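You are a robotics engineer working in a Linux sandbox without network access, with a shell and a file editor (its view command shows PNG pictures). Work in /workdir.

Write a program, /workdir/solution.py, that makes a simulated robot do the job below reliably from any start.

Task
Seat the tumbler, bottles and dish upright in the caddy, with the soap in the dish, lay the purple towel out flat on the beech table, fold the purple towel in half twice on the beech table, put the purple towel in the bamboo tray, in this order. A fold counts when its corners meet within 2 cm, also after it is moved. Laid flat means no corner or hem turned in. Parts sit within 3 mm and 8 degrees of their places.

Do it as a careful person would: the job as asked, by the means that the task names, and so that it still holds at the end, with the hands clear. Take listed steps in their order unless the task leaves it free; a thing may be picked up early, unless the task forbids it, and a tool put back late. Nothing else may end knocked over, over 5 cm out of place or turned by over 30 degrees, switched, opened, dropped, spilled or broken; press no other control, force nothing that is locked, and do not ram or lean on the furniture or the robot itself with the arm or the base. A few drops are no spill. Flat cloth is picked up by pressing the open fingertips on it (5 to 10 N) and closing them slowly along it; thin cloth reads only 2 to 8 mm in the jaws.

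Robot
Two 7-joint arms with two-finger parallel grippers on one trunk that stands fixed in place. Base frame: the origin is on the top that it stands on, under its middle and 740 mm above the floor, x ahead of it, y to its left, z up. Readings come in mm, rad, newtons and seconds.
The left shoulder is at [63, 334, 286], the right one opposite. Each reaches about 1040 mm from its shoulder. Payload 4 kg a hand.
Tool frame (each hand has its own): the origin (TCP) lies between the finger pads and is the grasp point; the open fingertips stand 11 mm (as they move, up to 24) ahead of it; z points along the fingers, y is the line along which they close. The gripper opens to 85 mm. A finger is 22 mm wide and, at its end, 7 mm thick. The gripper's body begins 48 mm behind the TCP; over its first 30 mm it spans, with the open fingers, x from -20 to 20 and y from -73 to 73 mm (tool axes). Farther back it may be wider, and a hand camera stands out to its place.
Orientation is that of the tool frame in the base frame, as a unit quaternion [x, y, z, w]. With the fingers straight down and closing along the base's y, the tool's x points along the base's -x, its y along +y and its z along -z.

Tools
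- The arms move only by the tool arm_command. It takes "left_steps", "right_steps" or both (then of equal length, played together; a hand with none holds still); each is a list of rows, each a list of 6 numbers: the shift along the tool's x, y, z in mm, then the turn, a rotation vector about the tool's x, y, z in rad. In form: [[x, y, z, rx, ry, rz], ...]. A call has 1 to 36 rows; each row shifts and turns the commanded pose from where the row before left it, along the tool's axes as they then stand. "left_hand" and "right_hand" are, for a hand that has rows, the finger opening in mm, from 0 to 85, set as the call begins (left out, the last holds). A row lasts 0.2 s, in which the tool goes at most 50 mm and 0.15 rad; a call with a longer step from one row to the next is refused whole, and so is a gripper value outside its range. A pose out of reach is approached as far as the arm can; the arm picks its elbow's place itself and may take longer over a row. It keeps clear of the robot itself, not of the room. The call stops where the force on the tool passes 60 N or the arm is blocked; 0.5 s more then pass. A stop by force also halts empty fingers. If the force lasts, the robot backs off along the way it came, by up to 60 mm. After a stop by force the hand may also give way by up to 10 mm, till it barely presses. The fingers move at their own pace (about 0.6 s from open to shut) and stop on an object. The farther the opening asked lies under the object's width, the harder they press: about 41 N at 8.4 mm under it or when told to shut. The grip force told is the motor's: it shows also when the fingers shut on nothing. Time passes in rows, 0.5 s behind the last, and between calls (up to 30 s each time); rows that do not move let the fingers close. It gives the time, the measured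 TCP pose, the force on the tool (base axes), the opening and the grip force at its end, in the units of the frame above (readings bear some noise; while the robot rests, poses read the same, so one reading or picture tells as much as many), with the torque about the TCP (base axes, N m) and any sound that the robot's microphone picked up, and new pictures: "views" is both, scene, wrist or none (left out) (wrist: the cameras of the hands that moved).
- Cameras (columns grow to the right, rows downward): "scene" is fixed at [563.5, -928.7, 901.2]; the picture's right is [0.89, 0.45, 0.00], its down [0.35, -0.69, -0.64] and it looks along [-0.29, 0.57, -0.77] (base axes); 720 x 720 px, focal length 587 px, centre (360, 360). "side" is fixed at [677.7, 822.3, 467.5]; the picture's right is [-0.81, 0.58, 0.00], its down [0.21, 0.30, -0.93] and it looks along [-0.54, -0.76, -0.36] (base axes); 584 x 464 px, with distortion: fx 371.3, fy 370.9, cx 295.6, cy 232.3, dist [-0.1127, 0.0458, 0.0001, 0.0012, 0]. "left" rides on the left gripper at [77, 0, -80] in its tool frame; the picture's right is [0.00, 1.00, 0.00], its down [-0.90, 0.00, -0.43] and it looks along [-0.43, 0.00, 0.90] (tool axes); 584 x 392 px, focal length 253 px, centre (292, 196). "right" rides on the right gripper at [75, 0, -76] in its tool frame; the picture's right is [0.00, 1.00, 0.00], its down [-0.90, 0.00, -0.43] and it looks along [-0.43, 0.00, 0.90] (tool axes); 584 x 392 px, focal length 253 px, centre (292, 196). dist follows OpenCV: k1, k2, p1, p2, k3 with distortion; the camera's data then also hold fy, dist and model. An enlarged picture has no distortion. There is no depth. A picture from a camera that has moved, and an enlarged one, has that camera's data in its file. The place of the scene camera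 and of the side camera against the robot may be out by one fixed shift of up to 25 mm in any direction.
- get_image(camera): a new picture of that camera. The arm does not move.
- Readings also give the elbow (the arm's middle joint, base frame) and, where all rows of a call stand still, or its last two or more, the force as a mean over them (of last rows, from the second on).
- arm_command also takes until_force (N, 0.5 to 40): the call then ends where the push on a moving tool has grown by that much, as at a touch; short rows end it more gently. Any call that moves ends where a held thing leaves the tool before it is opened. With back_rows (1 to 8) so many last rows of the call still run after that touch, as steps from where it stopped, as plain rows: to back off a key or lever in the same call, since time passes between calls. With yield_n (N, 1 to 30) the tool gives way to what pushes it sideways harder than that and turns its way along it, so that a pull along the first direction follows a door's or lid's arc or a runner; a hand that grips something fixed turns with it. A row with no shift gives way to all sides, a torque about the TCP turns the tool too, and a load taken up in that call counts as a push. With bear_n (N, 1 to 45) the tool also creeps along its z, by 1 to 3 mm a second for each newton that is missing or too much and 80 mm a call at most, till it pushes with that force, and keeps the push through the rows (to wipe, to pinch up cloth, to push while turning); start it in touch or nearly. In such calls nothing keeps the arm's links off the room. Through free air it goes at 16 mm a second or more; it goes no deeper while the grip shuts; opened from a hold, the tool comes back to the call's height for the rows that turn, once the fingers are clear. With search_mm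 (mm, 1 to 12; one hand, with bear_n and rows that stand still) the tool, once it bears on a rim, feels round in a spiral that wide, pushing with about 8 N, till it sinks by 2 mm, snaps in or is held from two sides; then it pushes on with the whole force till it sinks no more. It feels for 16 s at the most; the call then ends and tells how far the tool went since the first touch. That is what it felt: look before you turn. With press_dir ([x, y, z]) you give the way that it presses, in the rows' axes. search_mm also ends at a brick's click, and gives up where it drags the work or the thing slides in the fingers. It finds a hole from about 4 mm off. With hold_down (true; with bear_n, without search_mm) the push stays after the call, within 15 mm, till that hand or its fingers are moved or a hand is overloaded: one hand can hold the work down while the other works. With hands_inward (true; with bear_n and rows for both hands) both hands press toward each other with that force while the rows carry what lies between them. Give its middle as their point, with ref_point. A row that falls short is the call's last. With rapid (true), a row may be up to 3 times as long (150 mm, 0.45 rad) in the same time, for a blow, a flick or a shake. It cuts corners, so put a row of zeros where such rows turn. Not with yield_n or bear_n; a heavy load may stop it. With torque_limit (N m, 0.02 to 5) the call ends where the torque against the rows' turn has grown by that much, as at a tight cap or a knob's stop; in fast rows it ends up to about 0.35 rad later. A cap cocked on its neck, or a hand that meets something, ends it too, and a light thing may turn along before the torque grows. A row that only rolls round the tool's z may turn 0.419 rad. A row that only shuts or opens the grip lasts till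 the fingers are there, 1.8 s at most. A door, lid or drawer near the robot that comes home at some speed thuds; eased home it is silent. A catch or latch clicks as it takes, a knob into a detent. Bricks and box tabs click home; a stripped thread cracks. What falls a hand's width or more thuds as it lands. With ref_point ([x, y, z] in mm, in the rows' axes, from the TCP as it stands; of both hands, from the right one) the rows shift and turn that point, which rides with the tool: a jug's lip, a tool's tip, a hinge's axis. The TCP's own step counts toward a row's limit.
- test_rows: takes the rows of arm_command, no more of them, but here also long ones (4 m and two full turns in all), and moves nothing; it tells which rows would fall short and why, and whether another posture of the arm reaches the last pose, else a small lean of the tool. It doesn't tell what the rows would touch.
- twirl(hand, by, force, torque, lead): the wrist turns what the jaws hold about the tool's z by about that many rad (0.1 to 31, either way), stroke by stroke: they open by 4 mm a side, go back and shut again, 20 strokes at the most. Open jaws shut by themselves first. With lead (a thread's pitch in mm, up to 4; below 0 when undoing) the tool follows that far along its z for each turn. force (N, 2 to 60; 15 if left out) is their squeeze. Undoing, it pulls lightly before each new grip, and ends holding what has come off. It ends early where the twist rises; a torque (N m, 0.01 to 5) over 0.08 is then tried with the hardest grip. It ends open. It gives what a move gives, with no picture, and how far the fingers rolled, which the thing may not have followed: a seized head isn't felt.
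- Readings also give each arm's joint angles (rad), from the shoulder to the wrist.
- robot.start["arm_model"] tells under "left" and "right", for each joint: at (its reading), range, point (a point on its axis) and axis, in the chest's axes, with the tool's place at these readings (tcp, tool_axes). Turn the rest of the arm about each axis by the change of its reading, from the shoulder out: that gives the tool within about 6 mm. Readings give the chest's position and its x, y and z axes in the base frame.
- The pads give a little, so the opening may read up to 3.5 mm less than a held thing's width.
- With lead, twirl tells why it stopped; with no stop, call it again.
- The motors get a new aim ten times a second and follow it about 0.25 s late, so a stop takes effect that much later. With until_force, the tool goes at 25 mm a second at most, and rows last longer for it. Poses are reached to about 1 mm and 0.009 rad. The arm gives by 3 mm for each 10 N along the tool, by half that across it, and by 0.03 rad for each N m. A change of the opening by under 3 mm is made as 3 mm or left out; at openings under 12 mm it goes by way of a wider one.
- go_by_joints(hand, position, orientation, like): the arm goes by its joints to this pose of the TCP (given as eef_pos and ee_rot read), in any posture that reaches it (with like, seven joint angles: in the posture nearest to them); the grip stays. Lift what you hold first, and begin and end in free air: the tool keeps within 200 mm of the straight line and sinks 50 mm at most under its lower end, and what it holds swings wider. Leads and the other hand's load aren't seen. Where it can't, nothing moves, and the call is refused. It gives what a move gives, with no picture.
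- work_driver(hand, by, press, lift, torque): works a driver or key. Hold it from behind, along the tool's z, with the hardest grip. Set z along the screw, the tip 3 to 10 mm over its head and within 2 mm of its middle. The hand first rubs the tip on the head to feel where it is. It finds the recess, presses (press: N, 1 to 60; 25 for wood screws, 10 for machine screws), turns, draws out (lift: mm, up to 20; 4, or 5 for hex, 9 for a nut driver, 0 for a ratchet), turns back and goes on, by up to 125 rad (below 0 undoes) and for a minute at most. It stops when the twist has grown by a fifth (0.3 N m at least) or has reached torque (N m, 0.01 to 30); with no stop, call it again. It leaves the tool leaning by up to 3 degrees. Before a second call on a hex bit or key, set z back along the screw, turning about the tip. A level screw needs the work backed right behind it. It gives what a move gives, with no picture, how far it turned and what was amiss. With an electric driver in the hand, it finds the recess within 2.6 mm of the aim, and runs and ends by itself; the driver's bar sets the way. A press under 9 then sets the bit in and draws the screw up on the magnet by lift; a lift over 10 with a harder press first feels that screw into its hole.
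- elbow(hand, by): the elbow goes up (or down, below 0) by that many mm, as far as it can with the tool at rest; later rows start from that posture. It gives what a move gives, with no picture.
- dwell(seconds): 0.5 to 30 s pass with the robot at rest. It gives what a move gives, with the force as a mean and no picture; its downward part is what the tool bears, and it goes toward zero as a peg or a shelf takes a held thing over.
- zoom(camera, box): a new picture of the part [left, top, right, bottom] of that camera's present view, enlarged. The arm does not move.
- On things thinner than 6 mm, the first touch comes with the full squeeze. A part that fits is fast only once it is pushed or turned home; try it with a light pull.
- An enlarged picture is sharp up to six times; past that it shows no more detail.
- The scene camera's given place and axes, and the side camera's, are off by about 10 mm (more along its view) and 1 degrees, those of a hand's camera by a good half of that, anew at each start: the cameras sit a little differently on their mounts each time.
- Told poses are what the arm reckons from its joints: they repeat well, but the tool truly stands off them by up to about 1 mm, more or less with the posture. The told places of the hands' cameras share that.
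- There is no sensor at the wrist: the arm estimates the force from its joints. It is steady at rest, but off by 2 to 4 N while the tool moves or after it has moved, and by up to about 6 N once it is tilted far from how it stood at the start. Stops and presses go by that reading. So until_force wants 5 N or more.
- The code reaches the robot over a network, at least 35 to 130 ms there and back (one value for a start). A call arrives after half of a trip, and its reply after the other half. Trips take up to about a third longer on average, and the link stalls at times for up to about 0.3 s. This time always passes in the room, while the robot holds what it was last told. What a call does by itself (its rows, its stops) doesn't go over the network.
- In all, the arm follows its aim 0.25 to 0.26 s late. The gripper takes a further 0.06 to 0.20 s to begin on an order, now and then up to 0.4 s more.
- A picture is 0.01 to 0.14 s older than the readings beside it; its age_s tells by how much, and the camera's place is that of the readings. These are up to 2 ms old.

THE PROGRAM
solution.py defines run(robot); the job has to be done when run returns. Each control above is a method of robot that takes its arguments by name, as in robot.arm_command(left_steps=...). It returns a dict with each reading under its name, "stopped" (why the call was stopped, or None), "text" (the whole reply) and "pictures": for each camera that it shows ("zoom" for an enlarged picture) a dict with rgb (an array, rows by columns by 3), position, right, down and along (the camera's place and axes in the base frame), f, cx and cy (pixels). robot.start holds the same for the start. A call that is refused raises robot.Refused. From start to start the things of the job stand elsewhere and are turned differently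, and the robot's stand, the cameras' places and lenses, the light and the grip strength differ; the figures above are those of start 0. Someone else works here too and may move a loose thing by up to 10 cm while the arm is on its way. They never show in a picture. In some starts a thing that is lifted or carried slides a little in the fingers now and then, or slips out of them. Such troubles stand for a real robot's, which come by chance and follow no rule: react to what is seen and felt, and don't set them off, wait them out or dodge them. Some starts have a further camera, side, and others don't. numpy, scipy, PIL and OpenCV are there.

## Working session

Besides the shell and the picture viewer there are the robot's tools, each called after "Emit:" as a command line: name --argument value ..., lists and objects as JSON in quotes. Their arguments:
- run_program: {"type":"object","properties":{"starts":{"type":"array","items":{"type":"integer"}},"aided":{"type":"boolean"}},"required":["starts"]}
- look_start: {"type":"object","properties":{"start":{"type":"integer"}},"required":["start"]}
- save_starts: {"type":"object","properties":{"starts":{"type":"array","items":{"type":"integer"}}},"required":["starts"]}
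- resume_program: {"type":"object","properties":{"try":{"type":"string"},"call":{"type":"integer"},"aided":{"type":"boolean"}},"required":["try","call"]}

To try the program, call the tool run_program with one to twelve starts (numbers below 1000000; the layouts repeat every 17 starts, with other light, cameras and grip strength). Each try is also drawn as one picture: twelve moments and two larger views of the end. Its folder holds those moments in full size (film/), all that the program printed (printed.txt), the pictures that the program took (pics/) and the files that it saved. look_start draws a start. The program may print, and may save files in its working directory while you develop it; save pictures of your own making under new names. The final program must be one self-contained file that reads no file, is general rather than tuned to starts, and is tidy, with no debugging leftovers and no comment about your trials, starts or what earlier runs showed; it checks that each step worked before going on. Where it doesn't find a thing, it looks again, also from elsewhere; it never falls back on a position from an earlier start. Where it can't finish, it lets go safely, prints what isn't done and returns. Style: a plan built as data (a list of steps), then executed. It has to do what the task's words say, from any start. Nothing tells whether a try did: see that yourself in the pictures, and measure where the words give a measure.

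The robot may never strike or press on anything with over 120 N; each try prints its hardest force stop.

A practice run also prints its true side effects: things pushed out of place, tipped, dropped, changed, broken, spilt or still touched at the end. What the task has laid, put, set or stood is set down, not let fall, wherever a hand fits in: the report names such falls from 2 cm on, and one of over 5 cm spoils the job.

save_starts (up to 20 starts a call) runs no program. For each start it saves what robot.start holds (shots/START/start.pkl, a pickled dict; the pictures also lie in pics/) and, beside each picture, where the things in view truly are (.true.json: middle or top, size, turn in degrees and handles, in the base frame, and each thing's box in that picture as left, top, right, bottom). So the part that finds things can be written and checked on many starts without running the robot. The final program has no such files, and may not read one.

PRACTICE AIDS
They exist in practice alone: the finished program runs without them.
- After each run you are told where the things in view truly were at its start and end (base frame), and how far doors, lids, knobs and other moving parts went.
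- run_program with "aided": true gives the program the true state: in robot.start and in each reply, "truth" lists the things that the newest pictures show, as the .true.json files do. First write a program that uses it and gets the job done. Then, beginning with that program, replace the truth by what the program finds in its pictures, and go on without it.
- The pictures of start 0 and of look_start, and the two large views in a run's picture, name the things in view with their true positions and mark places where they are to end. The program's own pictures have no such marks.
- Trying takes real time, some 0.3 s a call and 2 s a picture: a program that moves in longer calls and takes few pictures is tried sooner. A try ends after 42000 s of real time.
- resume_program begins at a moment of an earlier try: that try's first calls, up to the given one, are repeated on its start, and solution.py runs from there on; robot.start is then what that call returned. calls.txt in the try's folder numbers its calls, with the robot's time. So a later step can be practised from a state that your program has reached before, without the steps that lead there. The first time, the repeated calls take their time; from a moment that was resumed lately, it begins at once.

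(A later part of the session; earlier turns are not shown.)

```bash
cd /workdir/runs; cat /tmp/f2.py; cat /tmp/pi2.py; python3 /tmp/f2.py 021_* 022_*; python3 /tmp/pi2.py 021_* 022_*
```

```text
# offsets of the four corners through fold 1 and 2 (L1 = bottom right, L2 = top right, L3 = top left, L4 = bottom left)
import sys,re,numpy as np
np.set_printoptions(precision=0,suppress=True,linewidth=200)
get=lambda l: np.array(eval(re.search(r'\(\[\[.*\]\]',l).group(0)[1:]),float)
for run in sys.argv[1:]:
    L=open(run+'/log.txt').read().split('\n'); I=[k for k,l in enumerate(L) if l.startswith('FOLD1')]
    if not I: continue
    i=I[-1]; r=[k for k,l in enumerate(L[:i]) if l.startswith('RECT')][-1]; c=get(L[r]); m=c.mean(0)
    o=np.argsort(np.arctan2(c[:,1]-m[1],c[:,0]-m[0]))
    print('==',run)
    for l in L[r:]:
        if '[[' in l and re.search(r'pinch|_take |fold_over |brush_open |open_rise|^FOLD|^RECT|^TRAY',l) and 'PIC' not in l and 'put_in' not in l:
            c=get(l)[o]; g=re.search(r'L(\[.*?\])w([\d.]+)F\d+ R(\[.*?\])w([\d.]+)',l)
            print(l.split()[0][:18].ljust(18),(g.group(1)+g.group(3)).replace(' ','').ljust(28) if g else ' '*28,'L1',c[0,:2],'2-1',c[1,:2]-c[0,:2],'3-4',c[2,:2]-c[3,:2],'4-1',c[3,:2]-c[0,:2],'z',c[:,2])
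        elif '# far' in l: print(l)
        if l[:5]=='FOLD2': break
import sys,re,numpy as np
np.set_printoptions(precision=0,suppress=True,linewidth=200)
for run in sys.argv[1:]:
    L=open(run+'/log.txt').read().split('\n'); I=[k for k,l in enumerate(L) if l.startswith('FOLD2')]
    if not I: continue
    i=I[-1]
    get=lambda l: np.array(eval(re.search(r'\(\[\[.*\]\]',l).group(0)[1:]),float)
    c=get(L[i]); order=np.argsort(c[:,2]); 
    a,b=order[:2]; mate={0:1,1:0,2:3,3:2}; order=[a,mate[a]]+[k for k in range(4) if k not in (a,mate[a])]
    f1=get([l for l in L[:i] if l.startswith('FOLD1')][-1]); order[2:]=sorted(order[2:],key=lambda k:-f1[k,2])
    print('==',run)
    for l in L[i:]:
        m=re.search(r'L(\[.*?\])w([\d.]+)F\d+ R(\[.*?\])w([\d.]+)',l)
        if m and ('pinch' in l or 'put_in' in l and 'find' not in l and 'park' not in l and 'rise' not in l) and '[[' in l:
            c=get(l)[order]; Lp,R=np.array(eval(m.group(1)),float),np.array(eval(m.group(3)),float)
            u=(Lp-R)[:2]; u/=np.linalg.norm(u); u*=np.sign(u[0]); v=np.array([-u[1],u[0]]); G=min((Lp,R),key=lambda p:np.linalg.norm(p-c[0]))
            print(l.split()[0][:22].ljust(22),'w',m.group(2),m.group(4),'zg',G[2],'behind',-(c[:,:2]-G[:2])@v,'x',(c[:,:2]-G[:2])@u,'z',c[:,2])
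        if l[:4]=='TRAY': break
== 021_start0
RECT                                            L1 [  67. -208.] 2-1 [495.   4.] 3-4 [497.   0.] 4-1 [ -1. 297.] z [3. 5. 9. 3.]
083_take_pinch     [542,75,26][544,-188,27]     L1 [  67. -208.] 2-1 [495.   4.] 3-4 [497.   0.] 4-1 [ -1. 297.] z [3. 5. 9. 3.]
084_take_pinch     [542,74,21][544,-188,21]     L1 [  67. -208.] 2-1 [495.   4.] 3-4 [496.   0.] 4-1 [ -1. 297.] z [ 3.  6. 10.  3.]
085_take_pinch     [541,72,27][543,-187,27]     L1 [  97. -209.] 2-1 [447.   8.] 3-4 [449.  -8.] 4-1 [ -5. 300.] z [ 3. 19. 24.  3.]
086_fold_over_take [548,84,205][546,-180,205]   L1 [ 291. -196.] 2-1 [256.   2.] 3-4 [260.  -8.] 4-1 [ -3. 298.] z [  3. 198. 202.   3.]
   # far [ 283.5 -194.8] [285.1 101. ] shifts [-2.1 -5.5  0. ] [-12.9  -5.7   0. ]
091_fold_lengthwis [341,77,46][352,-187,45]     L1 [ 291. -196.] 2-1 [62. -5.] 3-4 [ 55. -15.] 4-1 [ -4. 298.] z [ 3. 38. 43.  3.]
093_fold_over_brus [342,77,46][353,-188,46]     L1 [ 291. -196.] 2-1 [35. -5.] 3-4 [ 27. -22.] 4-1 [ -3. 298.] z [ 3. 42. 44.  3.]
094_fold_over_brus [382,77,82][392,-188,82]     L1 [ 291. -196.] 2-1 [ 6. -7.] 3-4 [ -2. -16.] 4-1 [ -3. 298.] z [3. 9. 9. 3.]
098_fold_over_brus [381,78,82][392,-187,82]     L1 [ 291. -196.] 2-1 [ 6. -7.] 3-4 [ -2. -16.] 4-1 [ -3. 298.] z [3. 9. 9. 3.]
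099_fold_over_brus [257,77,42][269,-188,42]     L1 [ 291. -196.] 2-1 [ 6. -7.] 3-4 [ -2. -16.] 4-1 [ -3. 298.] z [3. 9. 9. 3.]
103_brush_open_ris [257,137,259][269,-248,260]  L1 [ 291. -196.] 2-1 [ 6. -7.] 3-4 [ -2. -16.] 4-1 [ -3. 298.] z [3. 9. 9. 3.]
FOLD1                                           L1 [ 291. -196.] 2-1 [ 6. -7.] 3-4 [ -2. -16.] 4-1 [ -3. 298.] z [3. 9. 9. 3.]
109_take_pinch     [300,76,30][503,71,29]       L1 [ 291. -196.] 2-1 [ 6. -7.] 3-4 [ -2. -16.] 4-1 [ -3. 298.] z [3. 9. 9. 3.]
110_take_pinch     [300,76,25][503,71,22]       L1 [ 291. -196.] 2-1 [ 6. -7.] 3-4 [ -2. -16.] 4-1 [ -3. 298.] z [3. 9. 9. 3.]
111_take_pinch     [301,76,29][505,71,30]       L1 [ 295. -174.] 2-1 [ 8. -8.] 3-4 [1. 1.] 4-1 [ -5. 251.] z [ 3.  9. 40.  4.]
112_fold_over_take [302,-17,117][501,-7,112]    L1 [ 295. -174.] 2-1 [ 8. -8.] 3-4 [ 2. -2.] 4-1 [ -5. 159.] z [  3.   9. 128.  92.]
   # far [ 541.7 -170. ] [ 294.3 -187. ] shifts [ 6.2 -6.1  0. ] [ 6.4 -9.3  0. ]
116_fold_across_fo [312,-109,57][510,-95,57]    L1 [ 295. -174.] 2-1 [ 8. -8.] 3-4 [ 2. -1.] 4-1 [ 5. 66.] z [ 3. 10. 68. 32.]
118_fold_over_brus [312,-109,56][510,-95,57]    L1 [ 295. -174.] 2-1 [ 8. -8.] 3-4 [ 4. -9.] 4-1 [ 1. 71.] z [ 3. 10. 48. 27.]
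119_fold_over_brus [311,-68,93][509,-54,98]     L1 [ 295. -174.] 2-1 [ 8. -8.] 3-4 [ 4. -9.] 4-1 [ 1. 71.] z [ 3. 10. 48. 27.]
121_fold_over_brus [311,-69,92][509,-54,97]     L1 [ 295. -174.] 2-1 [ 8. -8.] 3-4 [ 4. -9.] 4-1 [ 1. 71.] z [ 3. 10. 48. 27.]
122_fold_over_brus [312,-194,53][510,-179,57]   L1 [ 295. -174.] 2-1 [ 7. -8.] 3-4 [  1. -15.] 4-1 [11.  6.] z [ 3.  8. 20. 26.]
124_brush_open_ris [312,-134,259][510,-239,260] L1 [ 295. -174.] 2-1 [ 7. -8.] 3-4 [  1. -15.] 4-1 [11.  6.] z [ 3.  8. 20. 26.]
FOLD2                                           L1 [ 295. -174.] 2-1 [ 7. -8.] 3-4 [  1. -15.] 4-1 [11.  6.] z [ 3.  8. 20. 26.]
== 021_start11
RECT                                            L1 [  65. -207.] 2-1 [494.  -4.] 3-4 [493.  -3.] 4-1 [  2. 293.] z [ 4.  3. 10.  7.]
083_take_pinch     [532,66,27][537,-194,27]     L1 [  65. -207.] 2-1 [494.  -4.] 3-4 [495.  -3.] 4-1 [  2. 293.] z [4. 3. 3. 7.]
084_take_pinch     [532,66,23][537,-194,22]     L1 [  65. -207.] 2-1 [494.  -4.] 3-4 [495.  -3.] 4-1 [  2. 293.] z [4. 3. 1. 7.]
085_take_pinch     [532,65,27][537,-194,27]     L1 [  91. -212.] 2-1 [447.   1.] 3-4 [459.  -4.] 4-1 [ -1. 296.] z [4. 8. 3. 7.]
086_fold_over_take [545,93,199][544,-168,201]   L1 [ 285. -193.] 2-1 [261.   8.] 3-4 [278.   5.] 4-1 [ -6. 295.] z [  4. 182. 160.   7.]
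   # far [ 281.5 -194.4] [277.2 100. ] shifts [ -4.5 -17.6   0. ] [-20.3 -18.1   0. ]
090_fold_lengthwis [338,76,46][354,-184,45]     L1 [ 285. -193.] 2-1 [70. -8.] 3-4 [ 76. -13.] 4-1 [ -6. 295.] z [ 4. 27. 14.  7.]
092_fold_over_brus [338,76,46][354,-184,46]     L1 [ 285. -193.] 2-1 [67. -6.] 3-4 [ 54. -15.] 4-1 [ -6. 295.] z [ 4. 38. 41.  7.]
093_fold_over_brus [378,75,82][393,-184,83]     L1 [ 285. -193.] 2-1 [67. -6.] 3-4 [ 53. -16.] 4-1 [ -6. 295.] z [ 4. 38. 42.  7.]
097_fold_over_brus [378,75,82][393,-184,82]     L1 [ 285. -193.] 2-1 [67. -6.] 3-4 [ 53. -16.] 4-1 [ -6. 295.] z [ 4. 38. 42.  7.]
098_fold_over_brus [253,75,42][270,-183,41]     L1 [ 285. -193.] 2-1 [ 14. -10.] 3-4 [ -4. -18.] 4-1 [ -6. 295.] z [ 4. 11. 10.  5.]
102_brush_open_ris [254,136,260][270,-243,261]  L1 [ 285. -193.] 2-1 [ 14. -10.] 3-4 [ -4. -18.] 4-1 [ -6. 295.] z [ 4. 11. 10.  5.]
FOLD1                                           L1 [ 285. -193.] 2-1 [ 14. -10.] 3-4 [ -4. -18.] 4-1 [ -6. 295.] z [ 4. 11. 10.  5.]
108_take_pinch     [293,79,31][492,78,33]       L1 [ 285. -193.] 2-1 [ 14. -10.] 3-4 [ -4. -18.] 4-1 [ -6. 295.] z [ 4. 11. 10.  5.]
109_take_pinch     [293,78,24][492,77,24]       L1 [ 285. -193.] 2-1 [ 14. -10.] 3-4 [ -4. -18.] 4-1 [ -6. 295.] z [ 4. 11. 10.  5.]
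110_take_pinch     [295,78,29][494,78,31]       L1 [ 283. -170.] 2-1 [ 15. -13.] 3-4 [0. 1.] 4-1 [  1. 247.] z [ 4. 11. 41.  6.]
111_fold_over_take [295,-16,116][492,0,112]     L1 [ 283. -170.] 2-1 [ 15. -13.] 3-4 [ 1. -2.] 4-1 [  0. 156.] z [  4.  11. 128.  93.]
   # far [ 532.2 -171.1] [ 283.5 -186. ] shifts [  3.  -12.7   0. ] [ 2.8 -9.4  0. ]
115_fold_across_fo [303,-108,56][499,-96,57]    L1 [ 283. -170.] 2-1 [ 15. -13.] 3-4 [ 1. -2.] 4-1 [ 8. 63.] z [ 4. 11. 69. 35.]
117_fold_over_brus [303,-108,57][499,-96,56]    L1 [ 283. -170.] 2-1 [ 15. -13.] 3-4 [  8. -23.] 4-1 [ 4. 64.] z [ 4. 11. 49. 33.]
118_fold_over_brus [300,-69,92][498,-56,98]     L1 [ 283. -170.] 2-1 [ 15. -13.] 3-4 [ 11. -31.] 4-1 [ 4. 64.] z [ 4. 11. 54. 33.]
120_fold_over_brus [301,-69,92][498,-56,98]     L1 [ 283. -170.] 2-1 [ 15. -13.] 3-4 [ 11. -31.] 4-1 [ 4. 64.] z [ 4. 11. 54. 33.]
121_fold_over_brus [306,-192,54][503,-181,56]   L1 [ 283. -170.] 2-1 [ 14. -13.] 3-4 [  5. -17.] 4-1 [8. 6.] z [ 4.  8. 19. 25.]
123_brush_open_ris [306,-133,259][503,-242,259] L1 [ 283. -170.] 2-1 [ 14. -13.] 3-4 [  5. -17.] 4-1 [8. 6.] z [ 4.  8. 19. 25.]
FOLD2                                           L1 [ 283. -170.] 2-1 [ 14. -13.] 3-4 [  5. -17.] 4-1 [8. 6.] z [ 4.  8. 19. 25.]
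== 021_start3
RECT                                            L1 [  66. -206.] 2-1 [495.  -7.] 3-4 [495.  -6.] 4-1 [  0. 294.] z [ 3.  3. 10.  6.]
085_take_pinch     [540,66,26][544,-199,26]     L1 [  66. -206.] 2-1 [495.  -7.] 3-4 [495.  -6.] 4-1 [  0. 294.] z [ 3.  3. 10.  6.]
086_take_pinch     [540,66,21][544,-199,21]     L1 [  66. -206.] 2-1 [495.  -7.] 3-4 [494.  -6.] 4-1 [  0. 294.] z [ 3.  3. 10.  6.]
087_take_pinch     [540,65,23][543,-198,23]     L1 [  70. -207.] 2-1 [494.  -5.] 3-4 [489.  -8.] 4-1 [  1. 295.] z [ 3.  3. 10.  5.]
088_take_pinch     [539,64,24][543,-198,25]     L1 [  75. -208.] 2-1 [483.  -4.] 3-4 [479. -14.] 4-1 [  0. 296.] z [ 3.  4. 16.  5.]
089_take_pinch     [539,64,26][543,-198,26]     L1 [  82. -209.] 2-1 [469.   1.] 3-4 [466. -15.] 4-1 [  0. 297.] z [ 3.  3. 21.  5.]
090_take_pinch     [540,63,27][543,-198,27]     L1 [  87. -208.] 2-1 [460.   0.] 3-4 [453. -15.] 4-1 [  2. 296.] z [ 3.  4. 22.  5.]
091_take_pinch     [539,64,27][545,-198,27]     L1 [  87. -207.] 2-1 [458.  -1.] 3-4 [449. -16.] 4-1 [  4. 296.] z [ 3.  3. 22.  5.]
092_fold_over_take [546,78,203][547,-184,205]   L1 [ 273. -185.] 2-1 [274.  -9.] 3-4 [262. -22.] 4-1 [ 12. 295.] z [  3. 181. 198.   5.]
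   # far [ 268.  -184.2] [282.  111.3] shifts [-19.1   2.2   0. ] [-16.1   2.3   0. ]
096_fold_lengthwis [337,81,45][336,-181,45]     L1 [ 273. -185.] 2-1 [64. -6.] 3-4 [ 53. -19.] 4-1 [ 12. 295.] z [ 3. 21. 41.  5.]
098_fold_over_brus [337,81,46][336,-181,45]     L1 [ 273. -185.] 2-1 [39. -5.] 3-4 [ 25. -23.] 4-1 [ 12. 295.] z [ 3. 30. 47.  5.]
099_fold_over_brus [378,81,82][377,-181,81]     L1 [ 273. -185.] 2-1 [23. -7.] 3-4 [ -4. -15.] 4-1 [ 12. 295.] z [ 3. 17.  8.  3.]
103_fold_over_brus [377,81,82][377,-181,81]     L1 [ 273. -185.] 2-1 [23. -7.] 3-4 [ -4. -15.] 4-1 [ 12. 295.] z [ 3. 17.  8.  3.]
104_fold_over_brus [252,81,41][252,-179,41]     L1 [ 273. -185.] 2-1 [23. -7.] 3-4 [ -4. -15.] 4-1 [ 12. 295.] z [ 3. 17.  8.  3.]
108_brush_open_ris [251,142,259][253,-239,260]  L1 [ 273. -185.] 2-1 [23. -7.] 3-4 [ -4. -15.] 4-1 [ 12. 295.] z [ 3. 17.  8.  3.]
FOLD1                                           L1 [ 273. -185.] 2-1 [23. -7.] 3-4 [ -4. -15.] 4-1 [ 12. 295.] z [ 3. 17.  8.  3.]
114_take_pinch     [298,82,32][496,75,31]       L1 [ 273. -185.] 2-1 [23. -7.] 3-4 [ -4. -15.] 4-1 [ 12. 295.] z [ 3. 17.  8.  3.]
115_take_pinch     [298,81,25][496,74,22]       L1 [ 273. -185.] 2-1 [23. -7.] 3-4 [ -4. -15.] 4-1 [ 12. 295.] z [ 3. 17.  8.  3.]
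116_take_pinch     [299,81,21][496,74,21]       L1 [ 273. -185.] 2-1 [24. -7.] 3-4 [ -4. -14.] 4-1 [ 12. 294.] z [ 3. 17.  9.  3.]
117_take_pinch     [299,79,25][497,75,24]       L1 [ 276. -177.] 2-1 [23. -7.] 3-4 [-2. -5.] 4-1 [  9. 276.] z [ 3. 17. 29.  5.]
118_take_pinch     [299,77,26][498,73,26]       L1 [ 277. -173.] 2-1 [24. -8.] 3-4 [-1.  3.] 4-1 [  9. 261.] z [ 3. 17. 35.  3.]
119_take_pinch     [300,79,28][498,77,29]       L1 [ 280. -168.] 2-1 [24. -7.] 3-4 [ 1. -5.] 4-1 [  7. 252.] z [ 3. 17. 43.  5.]
120_take_pinch     [300,79,31][497,77,29]       L1 [ 281. -168.] 2-1 [22. -5.] 3-4 [2. 2.] 4-1 [  5. 249.] z [ 3. 15. 44.  8.]
121_fold_over_take [295,-5,113][491,-8,112]     L1 [ 280. -167.] 2-1 [23. -5.] 3-4 [ 2. -2.] 4-1 [  1. 164.] z [  3.  16. 127.  91.]
   # far [ 531.8 -166.5] [ 278.4 -177.9] shifts [ 4.3 -3.3  0. ] [  4.5 -11.4   0. ]
125_fold_across_fo [300,-100,56][495,-90,56]    L1 [ 280. -167.] 2-1 [22. -5.] 3-4 [ 1. -2.] 4-1 [ 6. 69.] z [ 3. 14. 70. 34.]
127_fold_over_brus [300,-99,56][495,-90,56]     L1 [ 280. -167.] 2-1 [22. -5.] 3-4 [ 5. -6.] 4-1 [ 2. 79.] z [ 3. 14. 49. 29.]
128_fold_over_brus [301,-59,93][496,-50,97]     L1 [ 280. -167.] 2-1 [22. -5.] 3-4 [ 5. -6.] 4-1 [ 2. 79.] z [ 3. 14. 49. 29.]
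130_fold_over_brus [301,-59,93][496,-50,97]     L1 [ 280. -167.] 2-1 [22. -5.] 3-4 [ 5. -6.] 4-1 [ 2. 79.] z [ 3. 14. 49. 29.]
131_fold_over_brus [299,-185,53][493,-175,57]   L1 [ 280. -167.] 2-1 [21. -5.] 3-4 [  2. -15.] 4-1 [ 7. 13.] z [ 3.  9. 18. 23.]
133_brush_open_ris [299,-124,259][494,-234,260] L1 [ 280. -167.] 2-1 [21. -5.] 3-4 [  2. -15.] 4-1 [ 7. 13.] z [ 3.  9. 18. 23.]
FOLD2                                           L1 [ 280. -167.] 2-1 [21. -5.] 3-4 [  2. -15.] 4-1 [ 7. 13.] z [ 3.  9. 18. 23.]
== 021_start8
RECT                                            L1 [  61. -216.] 2-1 [495.  -5.] 3-4 [496.  -7.] 4-1 [  2. 296.] z [3. 3. 8. 6.]
117_take_pinch     [527,58,27][526,-204,27]     L1 [  61. -216.] 2-1 [495.  -5.] 3-4 [496.  -7.] 4-1 [  2. 296.] z [3. 3. 8. 6.]
118_take_pinch     [527,59,21][525,-204,18]     L1 [  61. -216.] 2-1 [495.  -5.] 3-4 [496.  -7.] 4-1 [  2. 296.] z [3. 3. 8. 6.]
119_take_pinch     [527,58,20][526,-203,19]     L1 [  66. -218.] 2-1 [486.  -4.] 3-4 [491.  -6.] 4-1 [ -2. 296.] z [3. 3. 4. 5.]
120_take_pinch     [527,57,23][527,-203,23]     L1 [  75. -220.] 2-1 [470.  -1.] 3-4 [476.  -5.] 4-1 [ -4. 296.] z [3. 3. 3. 5.]
121_take_pinch     [526,56,25][524,-203,25]     L1 [  81. -223.] 2-1 [454.   3.] 3-4 [462.  -6.] 4-1 [ -4. 298.] z [3. 3. 3. 5.]
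122_take_pinch     [526,57,26][525,-203,27]     L1 [  89. -222.] 2-1 [439.   1.] 3-4 [445.  -9.] 4-1 [ -3. 297.] z [3. 3. 4. 5.]
123_take_pinch     [527,56,27][526,-203,27]     L1 [  96. -222.] 2-1 [429.   1.] 3-4 [432. -11.] 4-1 [ -1. 298.] z [3. 4. 5. 5.]
124_fold_over_take [551,32,188][548,-230,190]   L1 [ 289. -246.] 2-1 [259.  -2.] 3-4 [261. -10.] 4-1 [  2. 297.] z [  3. 167. 166.   5.]
   # far [ 289.3 -244.5] [287.   49.9] shifts [ 3.6 -8.2  0. ] [-11.   -8.5   0. ]
128_fold_lengthwis [366,24,47][379,-236,46]     L1 [ 289. -246.] 2-1 [90. -8.] 3-4 [ 76. -17.] 4-1 [  2. 297.] z [ 3. 23. 25.  5.]
130_fold_over_brus [366,24,47][380,-235,46]     L1 [ 289. -246.] 2-1 [87. -8.] 3-4 [ 64. -16.] 4-1 [  2. 297.] z [ 3. 22. 37.  5.]
131_fold_over_brus [406,24,82][420,-236,82]     L1 [ 289. -246.] 2-1 [87. -8.] 3-4 [ 65. -16.] 4-1 [  2. 297.] z [ 3. 22. 36.  5.]
135_fold_over_brus [406,24,81][420,-236,82]     L1 [ 289. -246.] 2-1 [87. -8.] 3-4 [ 65. -16.] 4-1 [  2. 297.] z [ 3. 22. 36.  5.]
136_fold_over_brus [281,26,42][296,-234,42]     L1 [ 288. -246.] 2-1 [16. -8.] 3-4 [  8. -19.] 4-1 [  3. 297.] z [ 3. 10. 11.  4.]
140_brush_open_ris [281,86,260][296,-294,260]   L1 [ 288. -246.] 2-1 [16. -8.] 3-4 [  8. -19.] 4-1 [  3. 297.] z [ 3. 10. 11.  4.]
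< truncated lines 138-209 >
... 2-1 [ 5. -8.] 3-4 [-15. -17.] 4-1 [15.  8.] z [ 3.  6. 15. 27.]
== 022_start20
RECT                                            L1 [  65. -207.] 2-1 [493.   2.] 3-4 [496.  -1.] 4-1 [  0. 296.] z [3. 3. 6. 5.]
227_take_pinch     [540,73,26][539,-191,27]     L1 [  65. -207.] 2-1 [493.   2.] 3-4 [496.  -1.] 4-1 [  0. 296.] z [3. 3. 6. 5.]
228_take_pinch     [540,73,21][539,-191,21]     L1 [  65. -207.] 2-1 [493.   2.] 3-4 [496.  -1.] 4-1 [  0. 296.] z [3. 4. 6. 5.]
229_take_pinch     [540,71,27][540,-190,26]     L1 [  93. -209.] 2-1 [449.   5.] 3-4 [448.  -7.] 4-1 [ -1. 297.] z [ 3. 16. 18.  5.]
230_fold_over_take [546,79,206][545,-186,206]   L1 [ 293. -204.] 2-1 [254.   4.] 3-4 [257.  -3.] 4-1 [ -3. 296.] z [  3. 195. 197.   5.]
   # far [ 286.5 -203.6] [286.   91.6] shifts [ -0.7 -12.2   0. ] [-12.8  -6.1   0. ]
233_fold_lengthwis [340,69,47][351,-197,46]     L1 [ 293. -204.] 2-1 [61. -7.] 3-4 [ 51. -13.] 4-1 [ -3. 296.] z [ 3. 36. 38.  5.]
234_fold_over_brus [340,71,47][351,-197,46]     L1 [ 293. -204.] 2-1 [38.  7.] 3-4 [ 27. -19.] 4-1 [ -3. 296.] z [ 3. 49. 45.  5.]
235_fold_over_brus [373,72,81][384,-198,82]     L1 [ 293. -204.] 2-1 [ 5. -5.] 3-4 [-5. -8.] 4-1 [ -3. 296.] z [ 3. 13. 10.  3.]
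237_fold_over_brus [373,71,81][384,-198,82]     L1 [ 293. -204.] 2-1 [ 5. -5.] 3-4 [-5. -8.] 4-1 [ -3. 296.] z [ 3. 13. 10.  3.]
238_fold_over_brus [255,70,41][267,-196,42]     L1 [ 293. -204.] 2-1 [ 5. -5.] 3-4 [-6. -9.] 4-1 [ -3. 296.] z [ 3. 13. 10.  3.]
240_brush_open_ris [256,132,260][267,-256,259]  L1 [ 293. -204.] 2-1 [ 5. -5.] 3-4 [-6. -9.] 4-1 [ -3. 296.] z [ 3. 13. 10.  3.]
FOLD1                                           L1 [ 293. -204.] 2-1 [ 5. -5.] 3-4 [-6. -9.] 4-1 [ -3. 296.] z [ 3. 13. 10.  3.]
248_take_pinch     [300,63,32][507,65,31]       L1 [ 293. -204.] 2-1 [ 5. -5.] 3-4 [-6. -9.] 4-1 [ -3. 296.] z [ 3. 13. 10.  3.]
249_take_pinch     [300,63,23][507,64,22]       L1 [ 293. -204.] 2-1 [ 5. -5.] 3-4 [-6. -9.] 4-1 [ -3. 296.] z [ 3. 13. 10.  3.]
250_take_pinch     [302,60,28][510,64,28]       L1 [ 295. -176.] 2-1 [ 6. -6.] 3-4 [-6.  2.] 4-1 [  0. 236.] z [ 3. 13. 16.  7.]
251_fold_over_take [301,-21,114][500,-16,111]   L1 [ 295. -176.] 2-1 [ 6. -6.] 3-4 [-6.  0.] 4-1 [ -1. 157.] z [  3.  13. 102.  93.]
   # far [ 540.8 -175.6] [ 294.8 -186.6] shifts [ 1.6 -1.3  0. ] [-0.1 -3.9  0. ]
254_fold_across_fo [304,-110,56][504,-100,57]   L1 [ 295. -176.] 2-1 [ 6. -6.] 3-4 [-6.  1.] 4-1 [ 1. 68.] z [ 3. 13. 45. 36.]
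255_fold_over_brus [303,-109,56][504,-101,57]   L1 [ 295. -176.] 2-1 [ 6. -6.] 3-4 [ -3. -18.] 4-1 [-6. 73.] z [ 3. 13. 42. 29.]
256_fold_over_brus [303,-77,93][504,-68,97]     L1 [ 295. -176.] 2-1 [ 6. -7.] 3-4 [ -1. -82.] 4-1 [-6. 72.] z [ 3. 10. 15. 29.]
258_fold_over_brus [303,-77,93][504,-68,97]     L1 [ 295. -176.] 2-1 [ 6. -7.] 3-4 [ -1. -81.] 4-1 [-6. 71.] z [ 3. 10. 15. 30.]
259_fold_over_brus [305,-195,53][506,-186,56]   L1 [ 295. -176.] 2-1 [ 6. -7.] 3-4 [ -2. -17.] 4-1 [-5.  7.] z [ 3. 10. 16. 24.]
261_brush_open_ris [306,-135,260][508,-244,260] L1 [ 295. -176.] 2-1 [ 6. -7.] 3-4 [ -2. -17.] 4-1 [-5.  7.] z [ 3. 10. 16. 24.]
FOLD2                                           L1 [ 295. -176.] 2-1 [ 6. -7.] 3-4 [ -2. -17.] 4-1 [-5.  7.] z [ 3. 10. 16. 24.]
== 022_start22
RECT                                            L1 [  61. -209.] 2-1 [495.   1.] 3-4 [495.   4.] 4-1 [  2. 294.] z [3. 9. 3. 6.]
387_take_pinch     [540,73,26][539,-194,25]     L1 [  61. -209.] 2-1 [495.   1.] 3-4 [495.   4.] 4-1 [  2. 294.] z [3. 9. 3. 6.]
388_take_pinch     [540,73,20][539,-194,21]     L1 [  61. -209.] 2-1 [495.   1.] 3-4 [494.   3.] 4-1 [  2. 294.] z [ 3. 10.  5.  6.]
389_take_pinch     [540,70,26][540,-194,27]     L1 [  84. -200.] 2-1 [457.  -2.] 3-4 [442. -14.] 4-1 [ 14. 294.] z [ 3. 35. 17.  6.]
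390_take_pinch                                  L1 [  85. -200.] 2-1 [479.  15.] 3-4 [442. -14.] 4-1 [ 13. 294.] z [ 3. 26. 17.  6.]
391_take_pinch                                  L1 [  85. -200.] 2-1 [479.  15.] 3-4 [442. -14.] 4-1 [ 13. 294.] z [ 3. 24. 17.  6.]
392_take_pinch                                  L1 [ 115. -216.] 2-1 [423.  33.] 3-4 [437.   0.] 4-1 [-12. 296.] z [ 3. 33. 17.  6.]
393_fold_over_take [545,77,205][546,-186,205]   L1 [ 311. -227.] 2-1 [235.  52.] 3-4 [256.  19.] 4-1 [-22. 295.] z [  3. 212. 196.   6.]
   # far [ 309.1 -222.8] [280.6  69.5] shifts [ 20.3 -25.1   0. ] [-15.7 -23.7   0. ]
397_fold_lengthwis [336,53,45][373,-211,46]     L1 [ 311. -227.] 2-1 [63. 27.] 3-4 [48. -6.] 4-1 [-22. 295.] z [ 3. 53. 35.  6.]
398_fold_over_brus [336,53,46][374,-210,46]     L1 [ 311. -227.] 2-1 [89. 27.] 3-4 [46. -3.] 4-1 [-22. 295.] z [ 3. 38. 40.  7.]
399_fold_over_brus [370,53,82][407,-210,83]     L1 [ 311. -227.] 2-1 [96. 19.] 3-4 [46. -3.] 4-1 [-22. 295.] z [ 3. 20. 40.  7.]
401_fold_over_brus [370,53,82][407,-210,83]     L1 [ 311. -227.] 2-1 [96. 19.] 3-4 [46. -3.] 4-1 [-22. 295.] z [ 3. 20. 40.  7.]
402_fold_over_brus [252,53,42][289,-210,41]     L1 [ 278. -211.] 2-1 [23.  9.] 3-4 [-2. -6.] 4-1 [ 13. 287.] z [ 3. 18. 11.  4.]
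404_brush_open_ris [253,113,261][288,-270,260]  L1 [ 278. -211.] 2-1 [-10.  10.] 3-4 [-2. -6.] 4-1 [ 13. 287.] z [ 3. 17. 11.  4.]
FOLD1                                           L1 [ 278. -211.] 2-1 [-10.  10.] 3-4 [-2. -6.] 4-1 [ 13. 287.] z [ 3. 17. 11.  4.]
412_take_pinch     [312,49,31][507,50,32]       L1 [ 278. -211.] 2-1 [-10.  10.] 3-4 [-2. -6.] 4-1 [ 13. 287.] z [ 3. 17. 11.  4.]
413_take_pinch     [311,48,24][507,49,24]       L1 [ 278. -211.] 2-1 [-10.  10.] 3-4 [-3. -6.] 4-1 [ 14. 287.] z [ 3. 17. 12.  4.]
414_take_pinch     [314,44,28][510,48,32]       L1 [ 282. -194.] 2-1 [-8.  7.] 3-4 [0. 1.] 4-1 [ 12. 238.] z [ 3. 15. 19.  6.]
415_fold_over_take [301,-21,111][494,-40,109]   L1 [ 273. -183.] 2-1 [-8.  9.] 3-4 [ 0. -1.] 4-1 [  8. 166.] z [  3.  15. 102.  89.]
   # far [ 510.2 -198.3] [ 266.4 -179. ] shifts [-8.5  1.6  0. ] [-14.8  -0.2   0. ]
418_fold_across_fo [282,-103,56][480,-120,57]   L1 [ 273. -189.] 2-1 [-8.  8.] 3-4 [0. 0.] 4-1 [-11.  90.] z [ 3. 15. 48. 34.]
419_fold_over_brus [282,-102,56][480,-119,57]   L1 [ 273. -189.] 2-1 [-8.  8.] 3-4 [-1. -6.] 4-1 [-8. 98.] z [ 3. 15. 41. 26.]
420_fold_over_brus [284,-70,94][483,-86,97]     L1 [ 273. -189.] 2-1 [-8.  8.] 3-4 [-1. -6.] 4-1 [-8. 98.] z [ 3. 15. 41. 26.]
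422_fold_over_brus [284,-70,94][483,-86,97]     L1 [ 273. -189.] 2-1 [-8.  8.] 3-4 [-1. -6.] 4-1 [-8. 98.] z [ 3. 15. 41. 26.]
423_fold_over_brus [275,-188,53][474,-204,57]   L1 [ 273. -189.] 2-1 [-9.  8.] 3-4 [ -1. -26.] 4-1 [-12.  28.] z [ 3.  9. 14. 28.]
425_brush_open_ris [274,-126,260][474,-262,261] L1 [ 273. -189.] 2-1 [-9.  8.] 3-4 [ -1. -26.] 4-1 [-12.  28.] z [ 3.  9. 14. 28.]
FOLD2                                           L1 [ 273. -189.] 2-1 [-9.  8.] 3-4 [ -1. -26.] 4-1 [-12.  28.] z [ 3.  9. 14. 28.]
== 021_start0
135_take_pinch         w 80.5 80.5 zg 40.0 behind [ 94. 102. 104.  89.] x [-43. -37. -32. -32.] z [ 3.  8. 20. 26.]
136_take_pinch         w 80.5 80.5 zg 30.0 behind [ 94. 103. 103.  87.] x [-44. -37. -33. -32.] z [ 3.  8. 21. 29.]
137_take_pinch         w 14.5 20.0 zg 36.0 behind [68. 77. 76. 48.] x [-43. -37. -32. -30.] z [ 3. 10. 22. 38.]
138_put_in_take        w 13.6 16.1 zg 121.0 behind [22. 43. 54. 53.] x [-43. -39. -32. -32.] z [19. 36. 46. 74.]
140_folds_put_in       w 13.6 16.1 zg 50.0 behind [67. 73. 73. 54.] x [-47. -38. -33. -36.] z [ 9. 14. 25. 32.]
142_folds_put_in       w 13.6 16.1 zg 50.0 behind [67. 73. 73. 54.] x [-47. -38. -33. -36.] z [ 9. 14. 25. 32.]
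143_folds_put_in       w 40.7 40.5 zg 46.0 behind [78. 85. 85. 65.] x [-47. -40. -34. -37.] z [ 9. 14. 25. 35.]
144_folds_put_in       w 62.8 62.3 zg 39.0 behind [92. 97. 97. 77.] x [-45. -38. -32. -36.] z [ 9. 14. 26. 34.]
145_folds_put_in       w 80.7 80.5 zg 34.0 behind [103. 108. 107.  88.] x [-44. -36. -31. -35.] z [ 9. 14. 25. 34.]
== 021_start11
134_take_pinch         w 80.4 80.4 zg 40.0 behind [ 93. 107. 105.  87.] x [-42. -29. -30. -34.] z [ 4.  8. 19. 25.]
135_take_pinch         w 80.4 80.4 zg 32.0 behind [ 92. 105. 104.  86.] x [-45. -31. -32. -35.] z [ 4.  8. 20. 27.]
136_take_pinch         w 19.7 20.9 zg 36.0 behind [66. 79. 76. 50.] x [-41. -28. -29. -31.] z [ 4. 10. 21. 37.]
137_put_in_take        w 18.0 18.0 zg 120.0 behind [ 8. 13. 53. 51.] x [-43. -30. -24. -36.] z [19. 17. 42. 66.]
139_folds_put_in       w 18.0 18.0 zg 54.0 behind [53. 62. 79. 58.] x [-42. -29. -28. -33.] z [12. 17. 17. 44.]
141_folds_put_in       w 18.0 18.0 zg 55.0 behind [52. 61. 79. 57.] x [-42. -29. -29. -34.] z [12. 17. 16. 42.]
142_folds_put_in       w 40.3 40.1 zg 52.0 behind [63. 72. 90. 65.] x [-40. -27. -29. -35.] z [12. 15. 15. 51.]
143_folds_put_in       w 62.9 62.4 zg 48.0 behind [ 74.  85. 100.  75.] x [-40. -27. -29. -34.] z [12. 14. 15. 52.]
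144_folds_put_in       w 80.9 80.9 zg 44.0 behind [ 83.  94. 108.  86.] x [-41. -28. -30. -35.] z [12. 13. 14. 50.]
== 021_start3
144_take_pinch         w 80.5 80.0 zg 42.0 behind [ 96. 101.  98.  83.] x [-39. -19. -31. -32.] z [ 3.  9. 18. 23.]
145_take_pinch         w 80.8 80.0 zg 33.0 behind [ 96. 101.  98.  82.] x [-39. -19. -30. -32.] z [ 3.  9. 18. 23.]
146_take_pinch         w 64.5 64.8 zg 30.0 behind [89. 94. 90. 69.] x [-38. -17. -29. -30.] z [ 3. 10. 20. 32.]
147_take_pinch         w 47.5 50.0 zg 33.0 behind [81. 86. 82. 60.] x [-38. -17. -29. -29.] z [ 3. 10. 20. 33.]
148_take_pinch         w 34.0 33.5 zg 35.0 behind [72. 77. 73. 51.] x [-40. -20. -31. -31.] z [ 4. 10. 20. 32.]
149_take_pinch         w 20.0 20.0 zg 36.0 behind [68. 73. 67. 40.] x [-42. -23. -33. -37.] z [ 3.  9. 19. 32.]
150_take_pinch         w 14.8 17.2 zg 36.0 behind [66. 72. 65. 34.] x [-44. -24. -35. -38.] z [ 3. 10. 19. 34.]
151_put_in_take        w 13.2 16.0 zg 122.0 behind [36. 42. 48. 35.] x [-48. -26. -35. -40.] z [39. 44. 53. 83.]
153_folds_put_in       w 13.2 16.0 zg 49.0 behind [62. 68. 64. 37.] x [-48. -27. -36. -39.] z [ 9. 15. 25. 39.]
155_folds_put_in       w 13.2 16.0 zg 48.0 behind [63. 69. 64. 37.] x [-48. -27. -36. -39.] z [ 9. 15. 26. 39.]
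156_folds_put_in       w 40.5 40.0 zg 44.0 behind [78. 83. 77. 44.] x [-46. -24. -35. -39.] z [ 9. 15. 25. 42.]
157_folds_put_in       w 62.5 62.5 zg 39.0 behind [90. 95. 88. 58.] x [-44. -23. -34. -39.] z [ 9. 15. 25. 41.]
158_folds_put_in       w 80.8 80.5 zg 35.0 behind [ 95. 100.  94.  75.] x [-45. -23. -35. -39.] z [ 9. 15. 26. 36.]
== 021_start8
176_take_pinch         w 80.3 80.0 zg 40.0 behind [ 98. 109. 101.  96.] x [-38. -19. -24. -32.] z [ 3.  9. 14. 23.]
177_take_pinch         w 80.3 80.0 zg 32.0 behind [ 97. 108. 101.  93.] x [-39. -21. -26. -35.] z [ 3. 10. 14. 25.]
178_take_pinch         w 64.3 65.3 zg 29.0 behind [ 90. 100.  90.  81.] x [-38. -20. -26. -34.] z [ 3. 13. 17. 31.]
179_take_pinch         w 48.6 48.3 zg 33.0 behind [81. 90. 82. 71.] x [-37. -19. -24. -33.] z [ 3. 14. 18. 32.]
180_take_pinch         w 32.3 33.9 zg 35.0 behind [73. 83. 74. 61.] x [-37. -21. -26. -34.] z [ 3. 15. 18. 33.]
181_take_pinch         w 19.8 22.1 zg 36.0 behind [69. 79. 69. 54.] x [-39. -22. -27. -34.] z [ 3. 14. 18. 36.]
182_take_pinch         w 16.6 19.2 zg 37.0 behind [69. 80. 69. 49.] x [-36. -20. -23. -33.] z [ 3. 14. 19. 37.]
183_put_in_take        w 16.0 16.0 zg 126.0 behind [54. 52. 49. 43.] x [-45. -29. -29. -46.] z [38. 44. 50. 65.]
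185_folds_put_in       w 16.0 16.0 zg 51.0 behind [86. 79. 69. 58.] x [-40. -26. -24. -42.] z [ 9. 18. 23. 30.]
187_folds_put_in       w 16.0 16.0 zg 51.0 behind [85. 79. 69. 58.] x [-41. -27. -25. -43.] z [ 9. 18. 23. 29.]
188_folds_put_in       w 40.0 40.3 zg 44.0 behind [98. 92. 83. 69.] x [-34. -18. -19. -39.] z [ 9. 17. 22. 27.]
189_folds_put_in       w 62.1 62.7 zg 39.0 behind [110. 103.  94.  81.] x [-32. -18. -19. -38.] z [ 9. 17. 22. 27.]
190_folds_put_in       w 80.3 81.3 zg 33.0 behind [119. 113. 103.  90.] x [-33. -18. -19. -38.] z [ 9. 17. 23. 27.]
== 022_start17
271_take_pinch         w 80.3 80.3 zg 41.0 behind [ 93. 101. 108.  91.] x [-32. -36. -32. -32.] z [ 3.  9. 19. 23.]
272_take_pinch         w 80.3 80.3 zg 33.0 behind [ 93. 101. 108.  91.] x [-33. -36. -33. -32.] z [ 3.  9. 19. 23.]
273_take_pinch         w 19.1 19.4 zg 34.0 behind [66. 73. 77. 58.] x [-32. -36. -33. -32.] z [ 4. 12. 23. 28.]
274_put_in_take        w 15.1 18.0 zg 122.0 behind [44. 48. 56. 46.] x [-35. -36. -36. -37.] z [33. 37. 46. 61.]
276_act_put_in         w 15.1 17.6 zg 49.0 behind [69. 74. 76. 61.] x [-37. -36. -37. -35.] z [ 9. 15. 24. 31.]
278_act_put_in         w 15.1 18.0 zg 44.0 behind [69. 74. 75. 59.] x [-37. -37. -37. -36.] z [10. 15. 25. 33.]
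279_act_put_in         w 40.3 40.7 zg 40.0 behind [83. 87. 87. 71.] x [-37. -36. -37. -36.] z [10. 16. 26. 32.]
280_act_put_in         w 61.6 61.9 zg 35.0 behind [94. 98. 98. 81.] x [-36. -36. -37. -35.] z [10. 16. 26. 33.]
281_act_put_in         w 82.4 82.4 zg 28.0 behind [103. 107. 107.  90.] x [-37. -36. -36. -36.] z [10. 16. 27. 33.]
== 022_start19
266_take_pinch         w 80.0 80.0 zg 39.0 behind [ 94. 102. 103.  86.] x [-38. -33. -38. -23.] z [ 3.  6. 15. 27.]
267_take_pinch         w 80.0 80.0 zg 30.0 behind [ 94. 102. 103.  85.] x [-38. -33. -38. -22.] z [ 3.  6. 15. 31.]
268_take_pinch         w 16.4 17.6 zg 35.0 behind [68. 75. 75. 46.] x [-40. -36. -40. -23.] z [ 3.  5. 15. 38.]
269_put_in_take        w 16.0 16.4 zg 122.0 behind [43. 45. 53. 49.] x [-41. -40. -42. -30.] z [31. 38. 43. 65.]
271_act_put_in         w 16.0 16.4 zg 52.0 behind [69. 72. 75. 54.] x [-42. -40. -42. -30.] z [ 9. 14. 22. 36.]
273_act_put_in         w 16.0 16.4 zg 51.0 behind [71. 73. 76. 54.] x [-41. -39. -41. -30.] z [ 9. 14. 22. 37.]
274_act_put_in         w 40.4 40.4 zg 42.0 behind [84. 86. 88. 63.] x [-40. -38. -40. -27.] z [ 9. 14. 22. 40.]
275_act_put_in         w 59.6 58.8 zg 37.0 behind [95. 97. 99. 74.] x [-41. -38. -40. -28.] z [ 9. 14. 22. 40.]
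276_act_put_in         w 82.0 82.0 zg 29.0 behind [107. 109. 110.  85.] x [-41. -38. -39. -27.] z [ 9. 14. 22. 40.]
== 022_start20
274_take_pinch         w 80.5 80.5 zg 38.0 behind [ 91.  99. 101.  84.] x [-33. -27. -40. -38.] z [ 3. 10. 16. 24.]
275_take_pinch         w 80.5 80.5 zg 30.0 behind [ 91.  98. 100.  82.] x [-33. -27. -40. -36.] z [ 3. 10. 17. 27.]
276_take_pinch         w 18.7 19.3 zg 36.0 behind [65. 70. 69. 47.] x [-34. -29. -43. -38.] z [ 3. 14. 18. 28.]
277_put_in_take        w 18.4 16.7 zg 119.0 behind [38. 44. 45. 38.] x [-38. -32. -44. -43.] z [37. 43. 49. 79.]
279_act_put_in         w 18.0 16.7 zg 52.0 behind [58. 63. 61. 42.] x [-41. -35. -47. -46.] z [ 9. 18. 22. 32.]
281_act_put_in         w 18.0 16.7 zg 52.0 behind [59. 64. 63. 43.] x [-41. -35. -47. -45.] z [ 9. 18. 23. 32.]
282_act_put_in         w 40.9 40.3 zg 42.0 behind [75. 79. 78. 54.] x [-39. -33. -45. -43.] z [ 9. 18. 23. 38.]
283_act_put_in         w 60.8 61.6 zg 34.0 behind [86. 91. 88. 61.] x [-38. -32. -44. -41.] z [ 9. 19. 24. 42.]
284_act_put_in         w 81.5 82.8 zg 27.0 behind [94. 98. 96. 69.] x [-37. -31. -44. -41.] z [ 9. 20. 24. 42.]
== 022_start22
```

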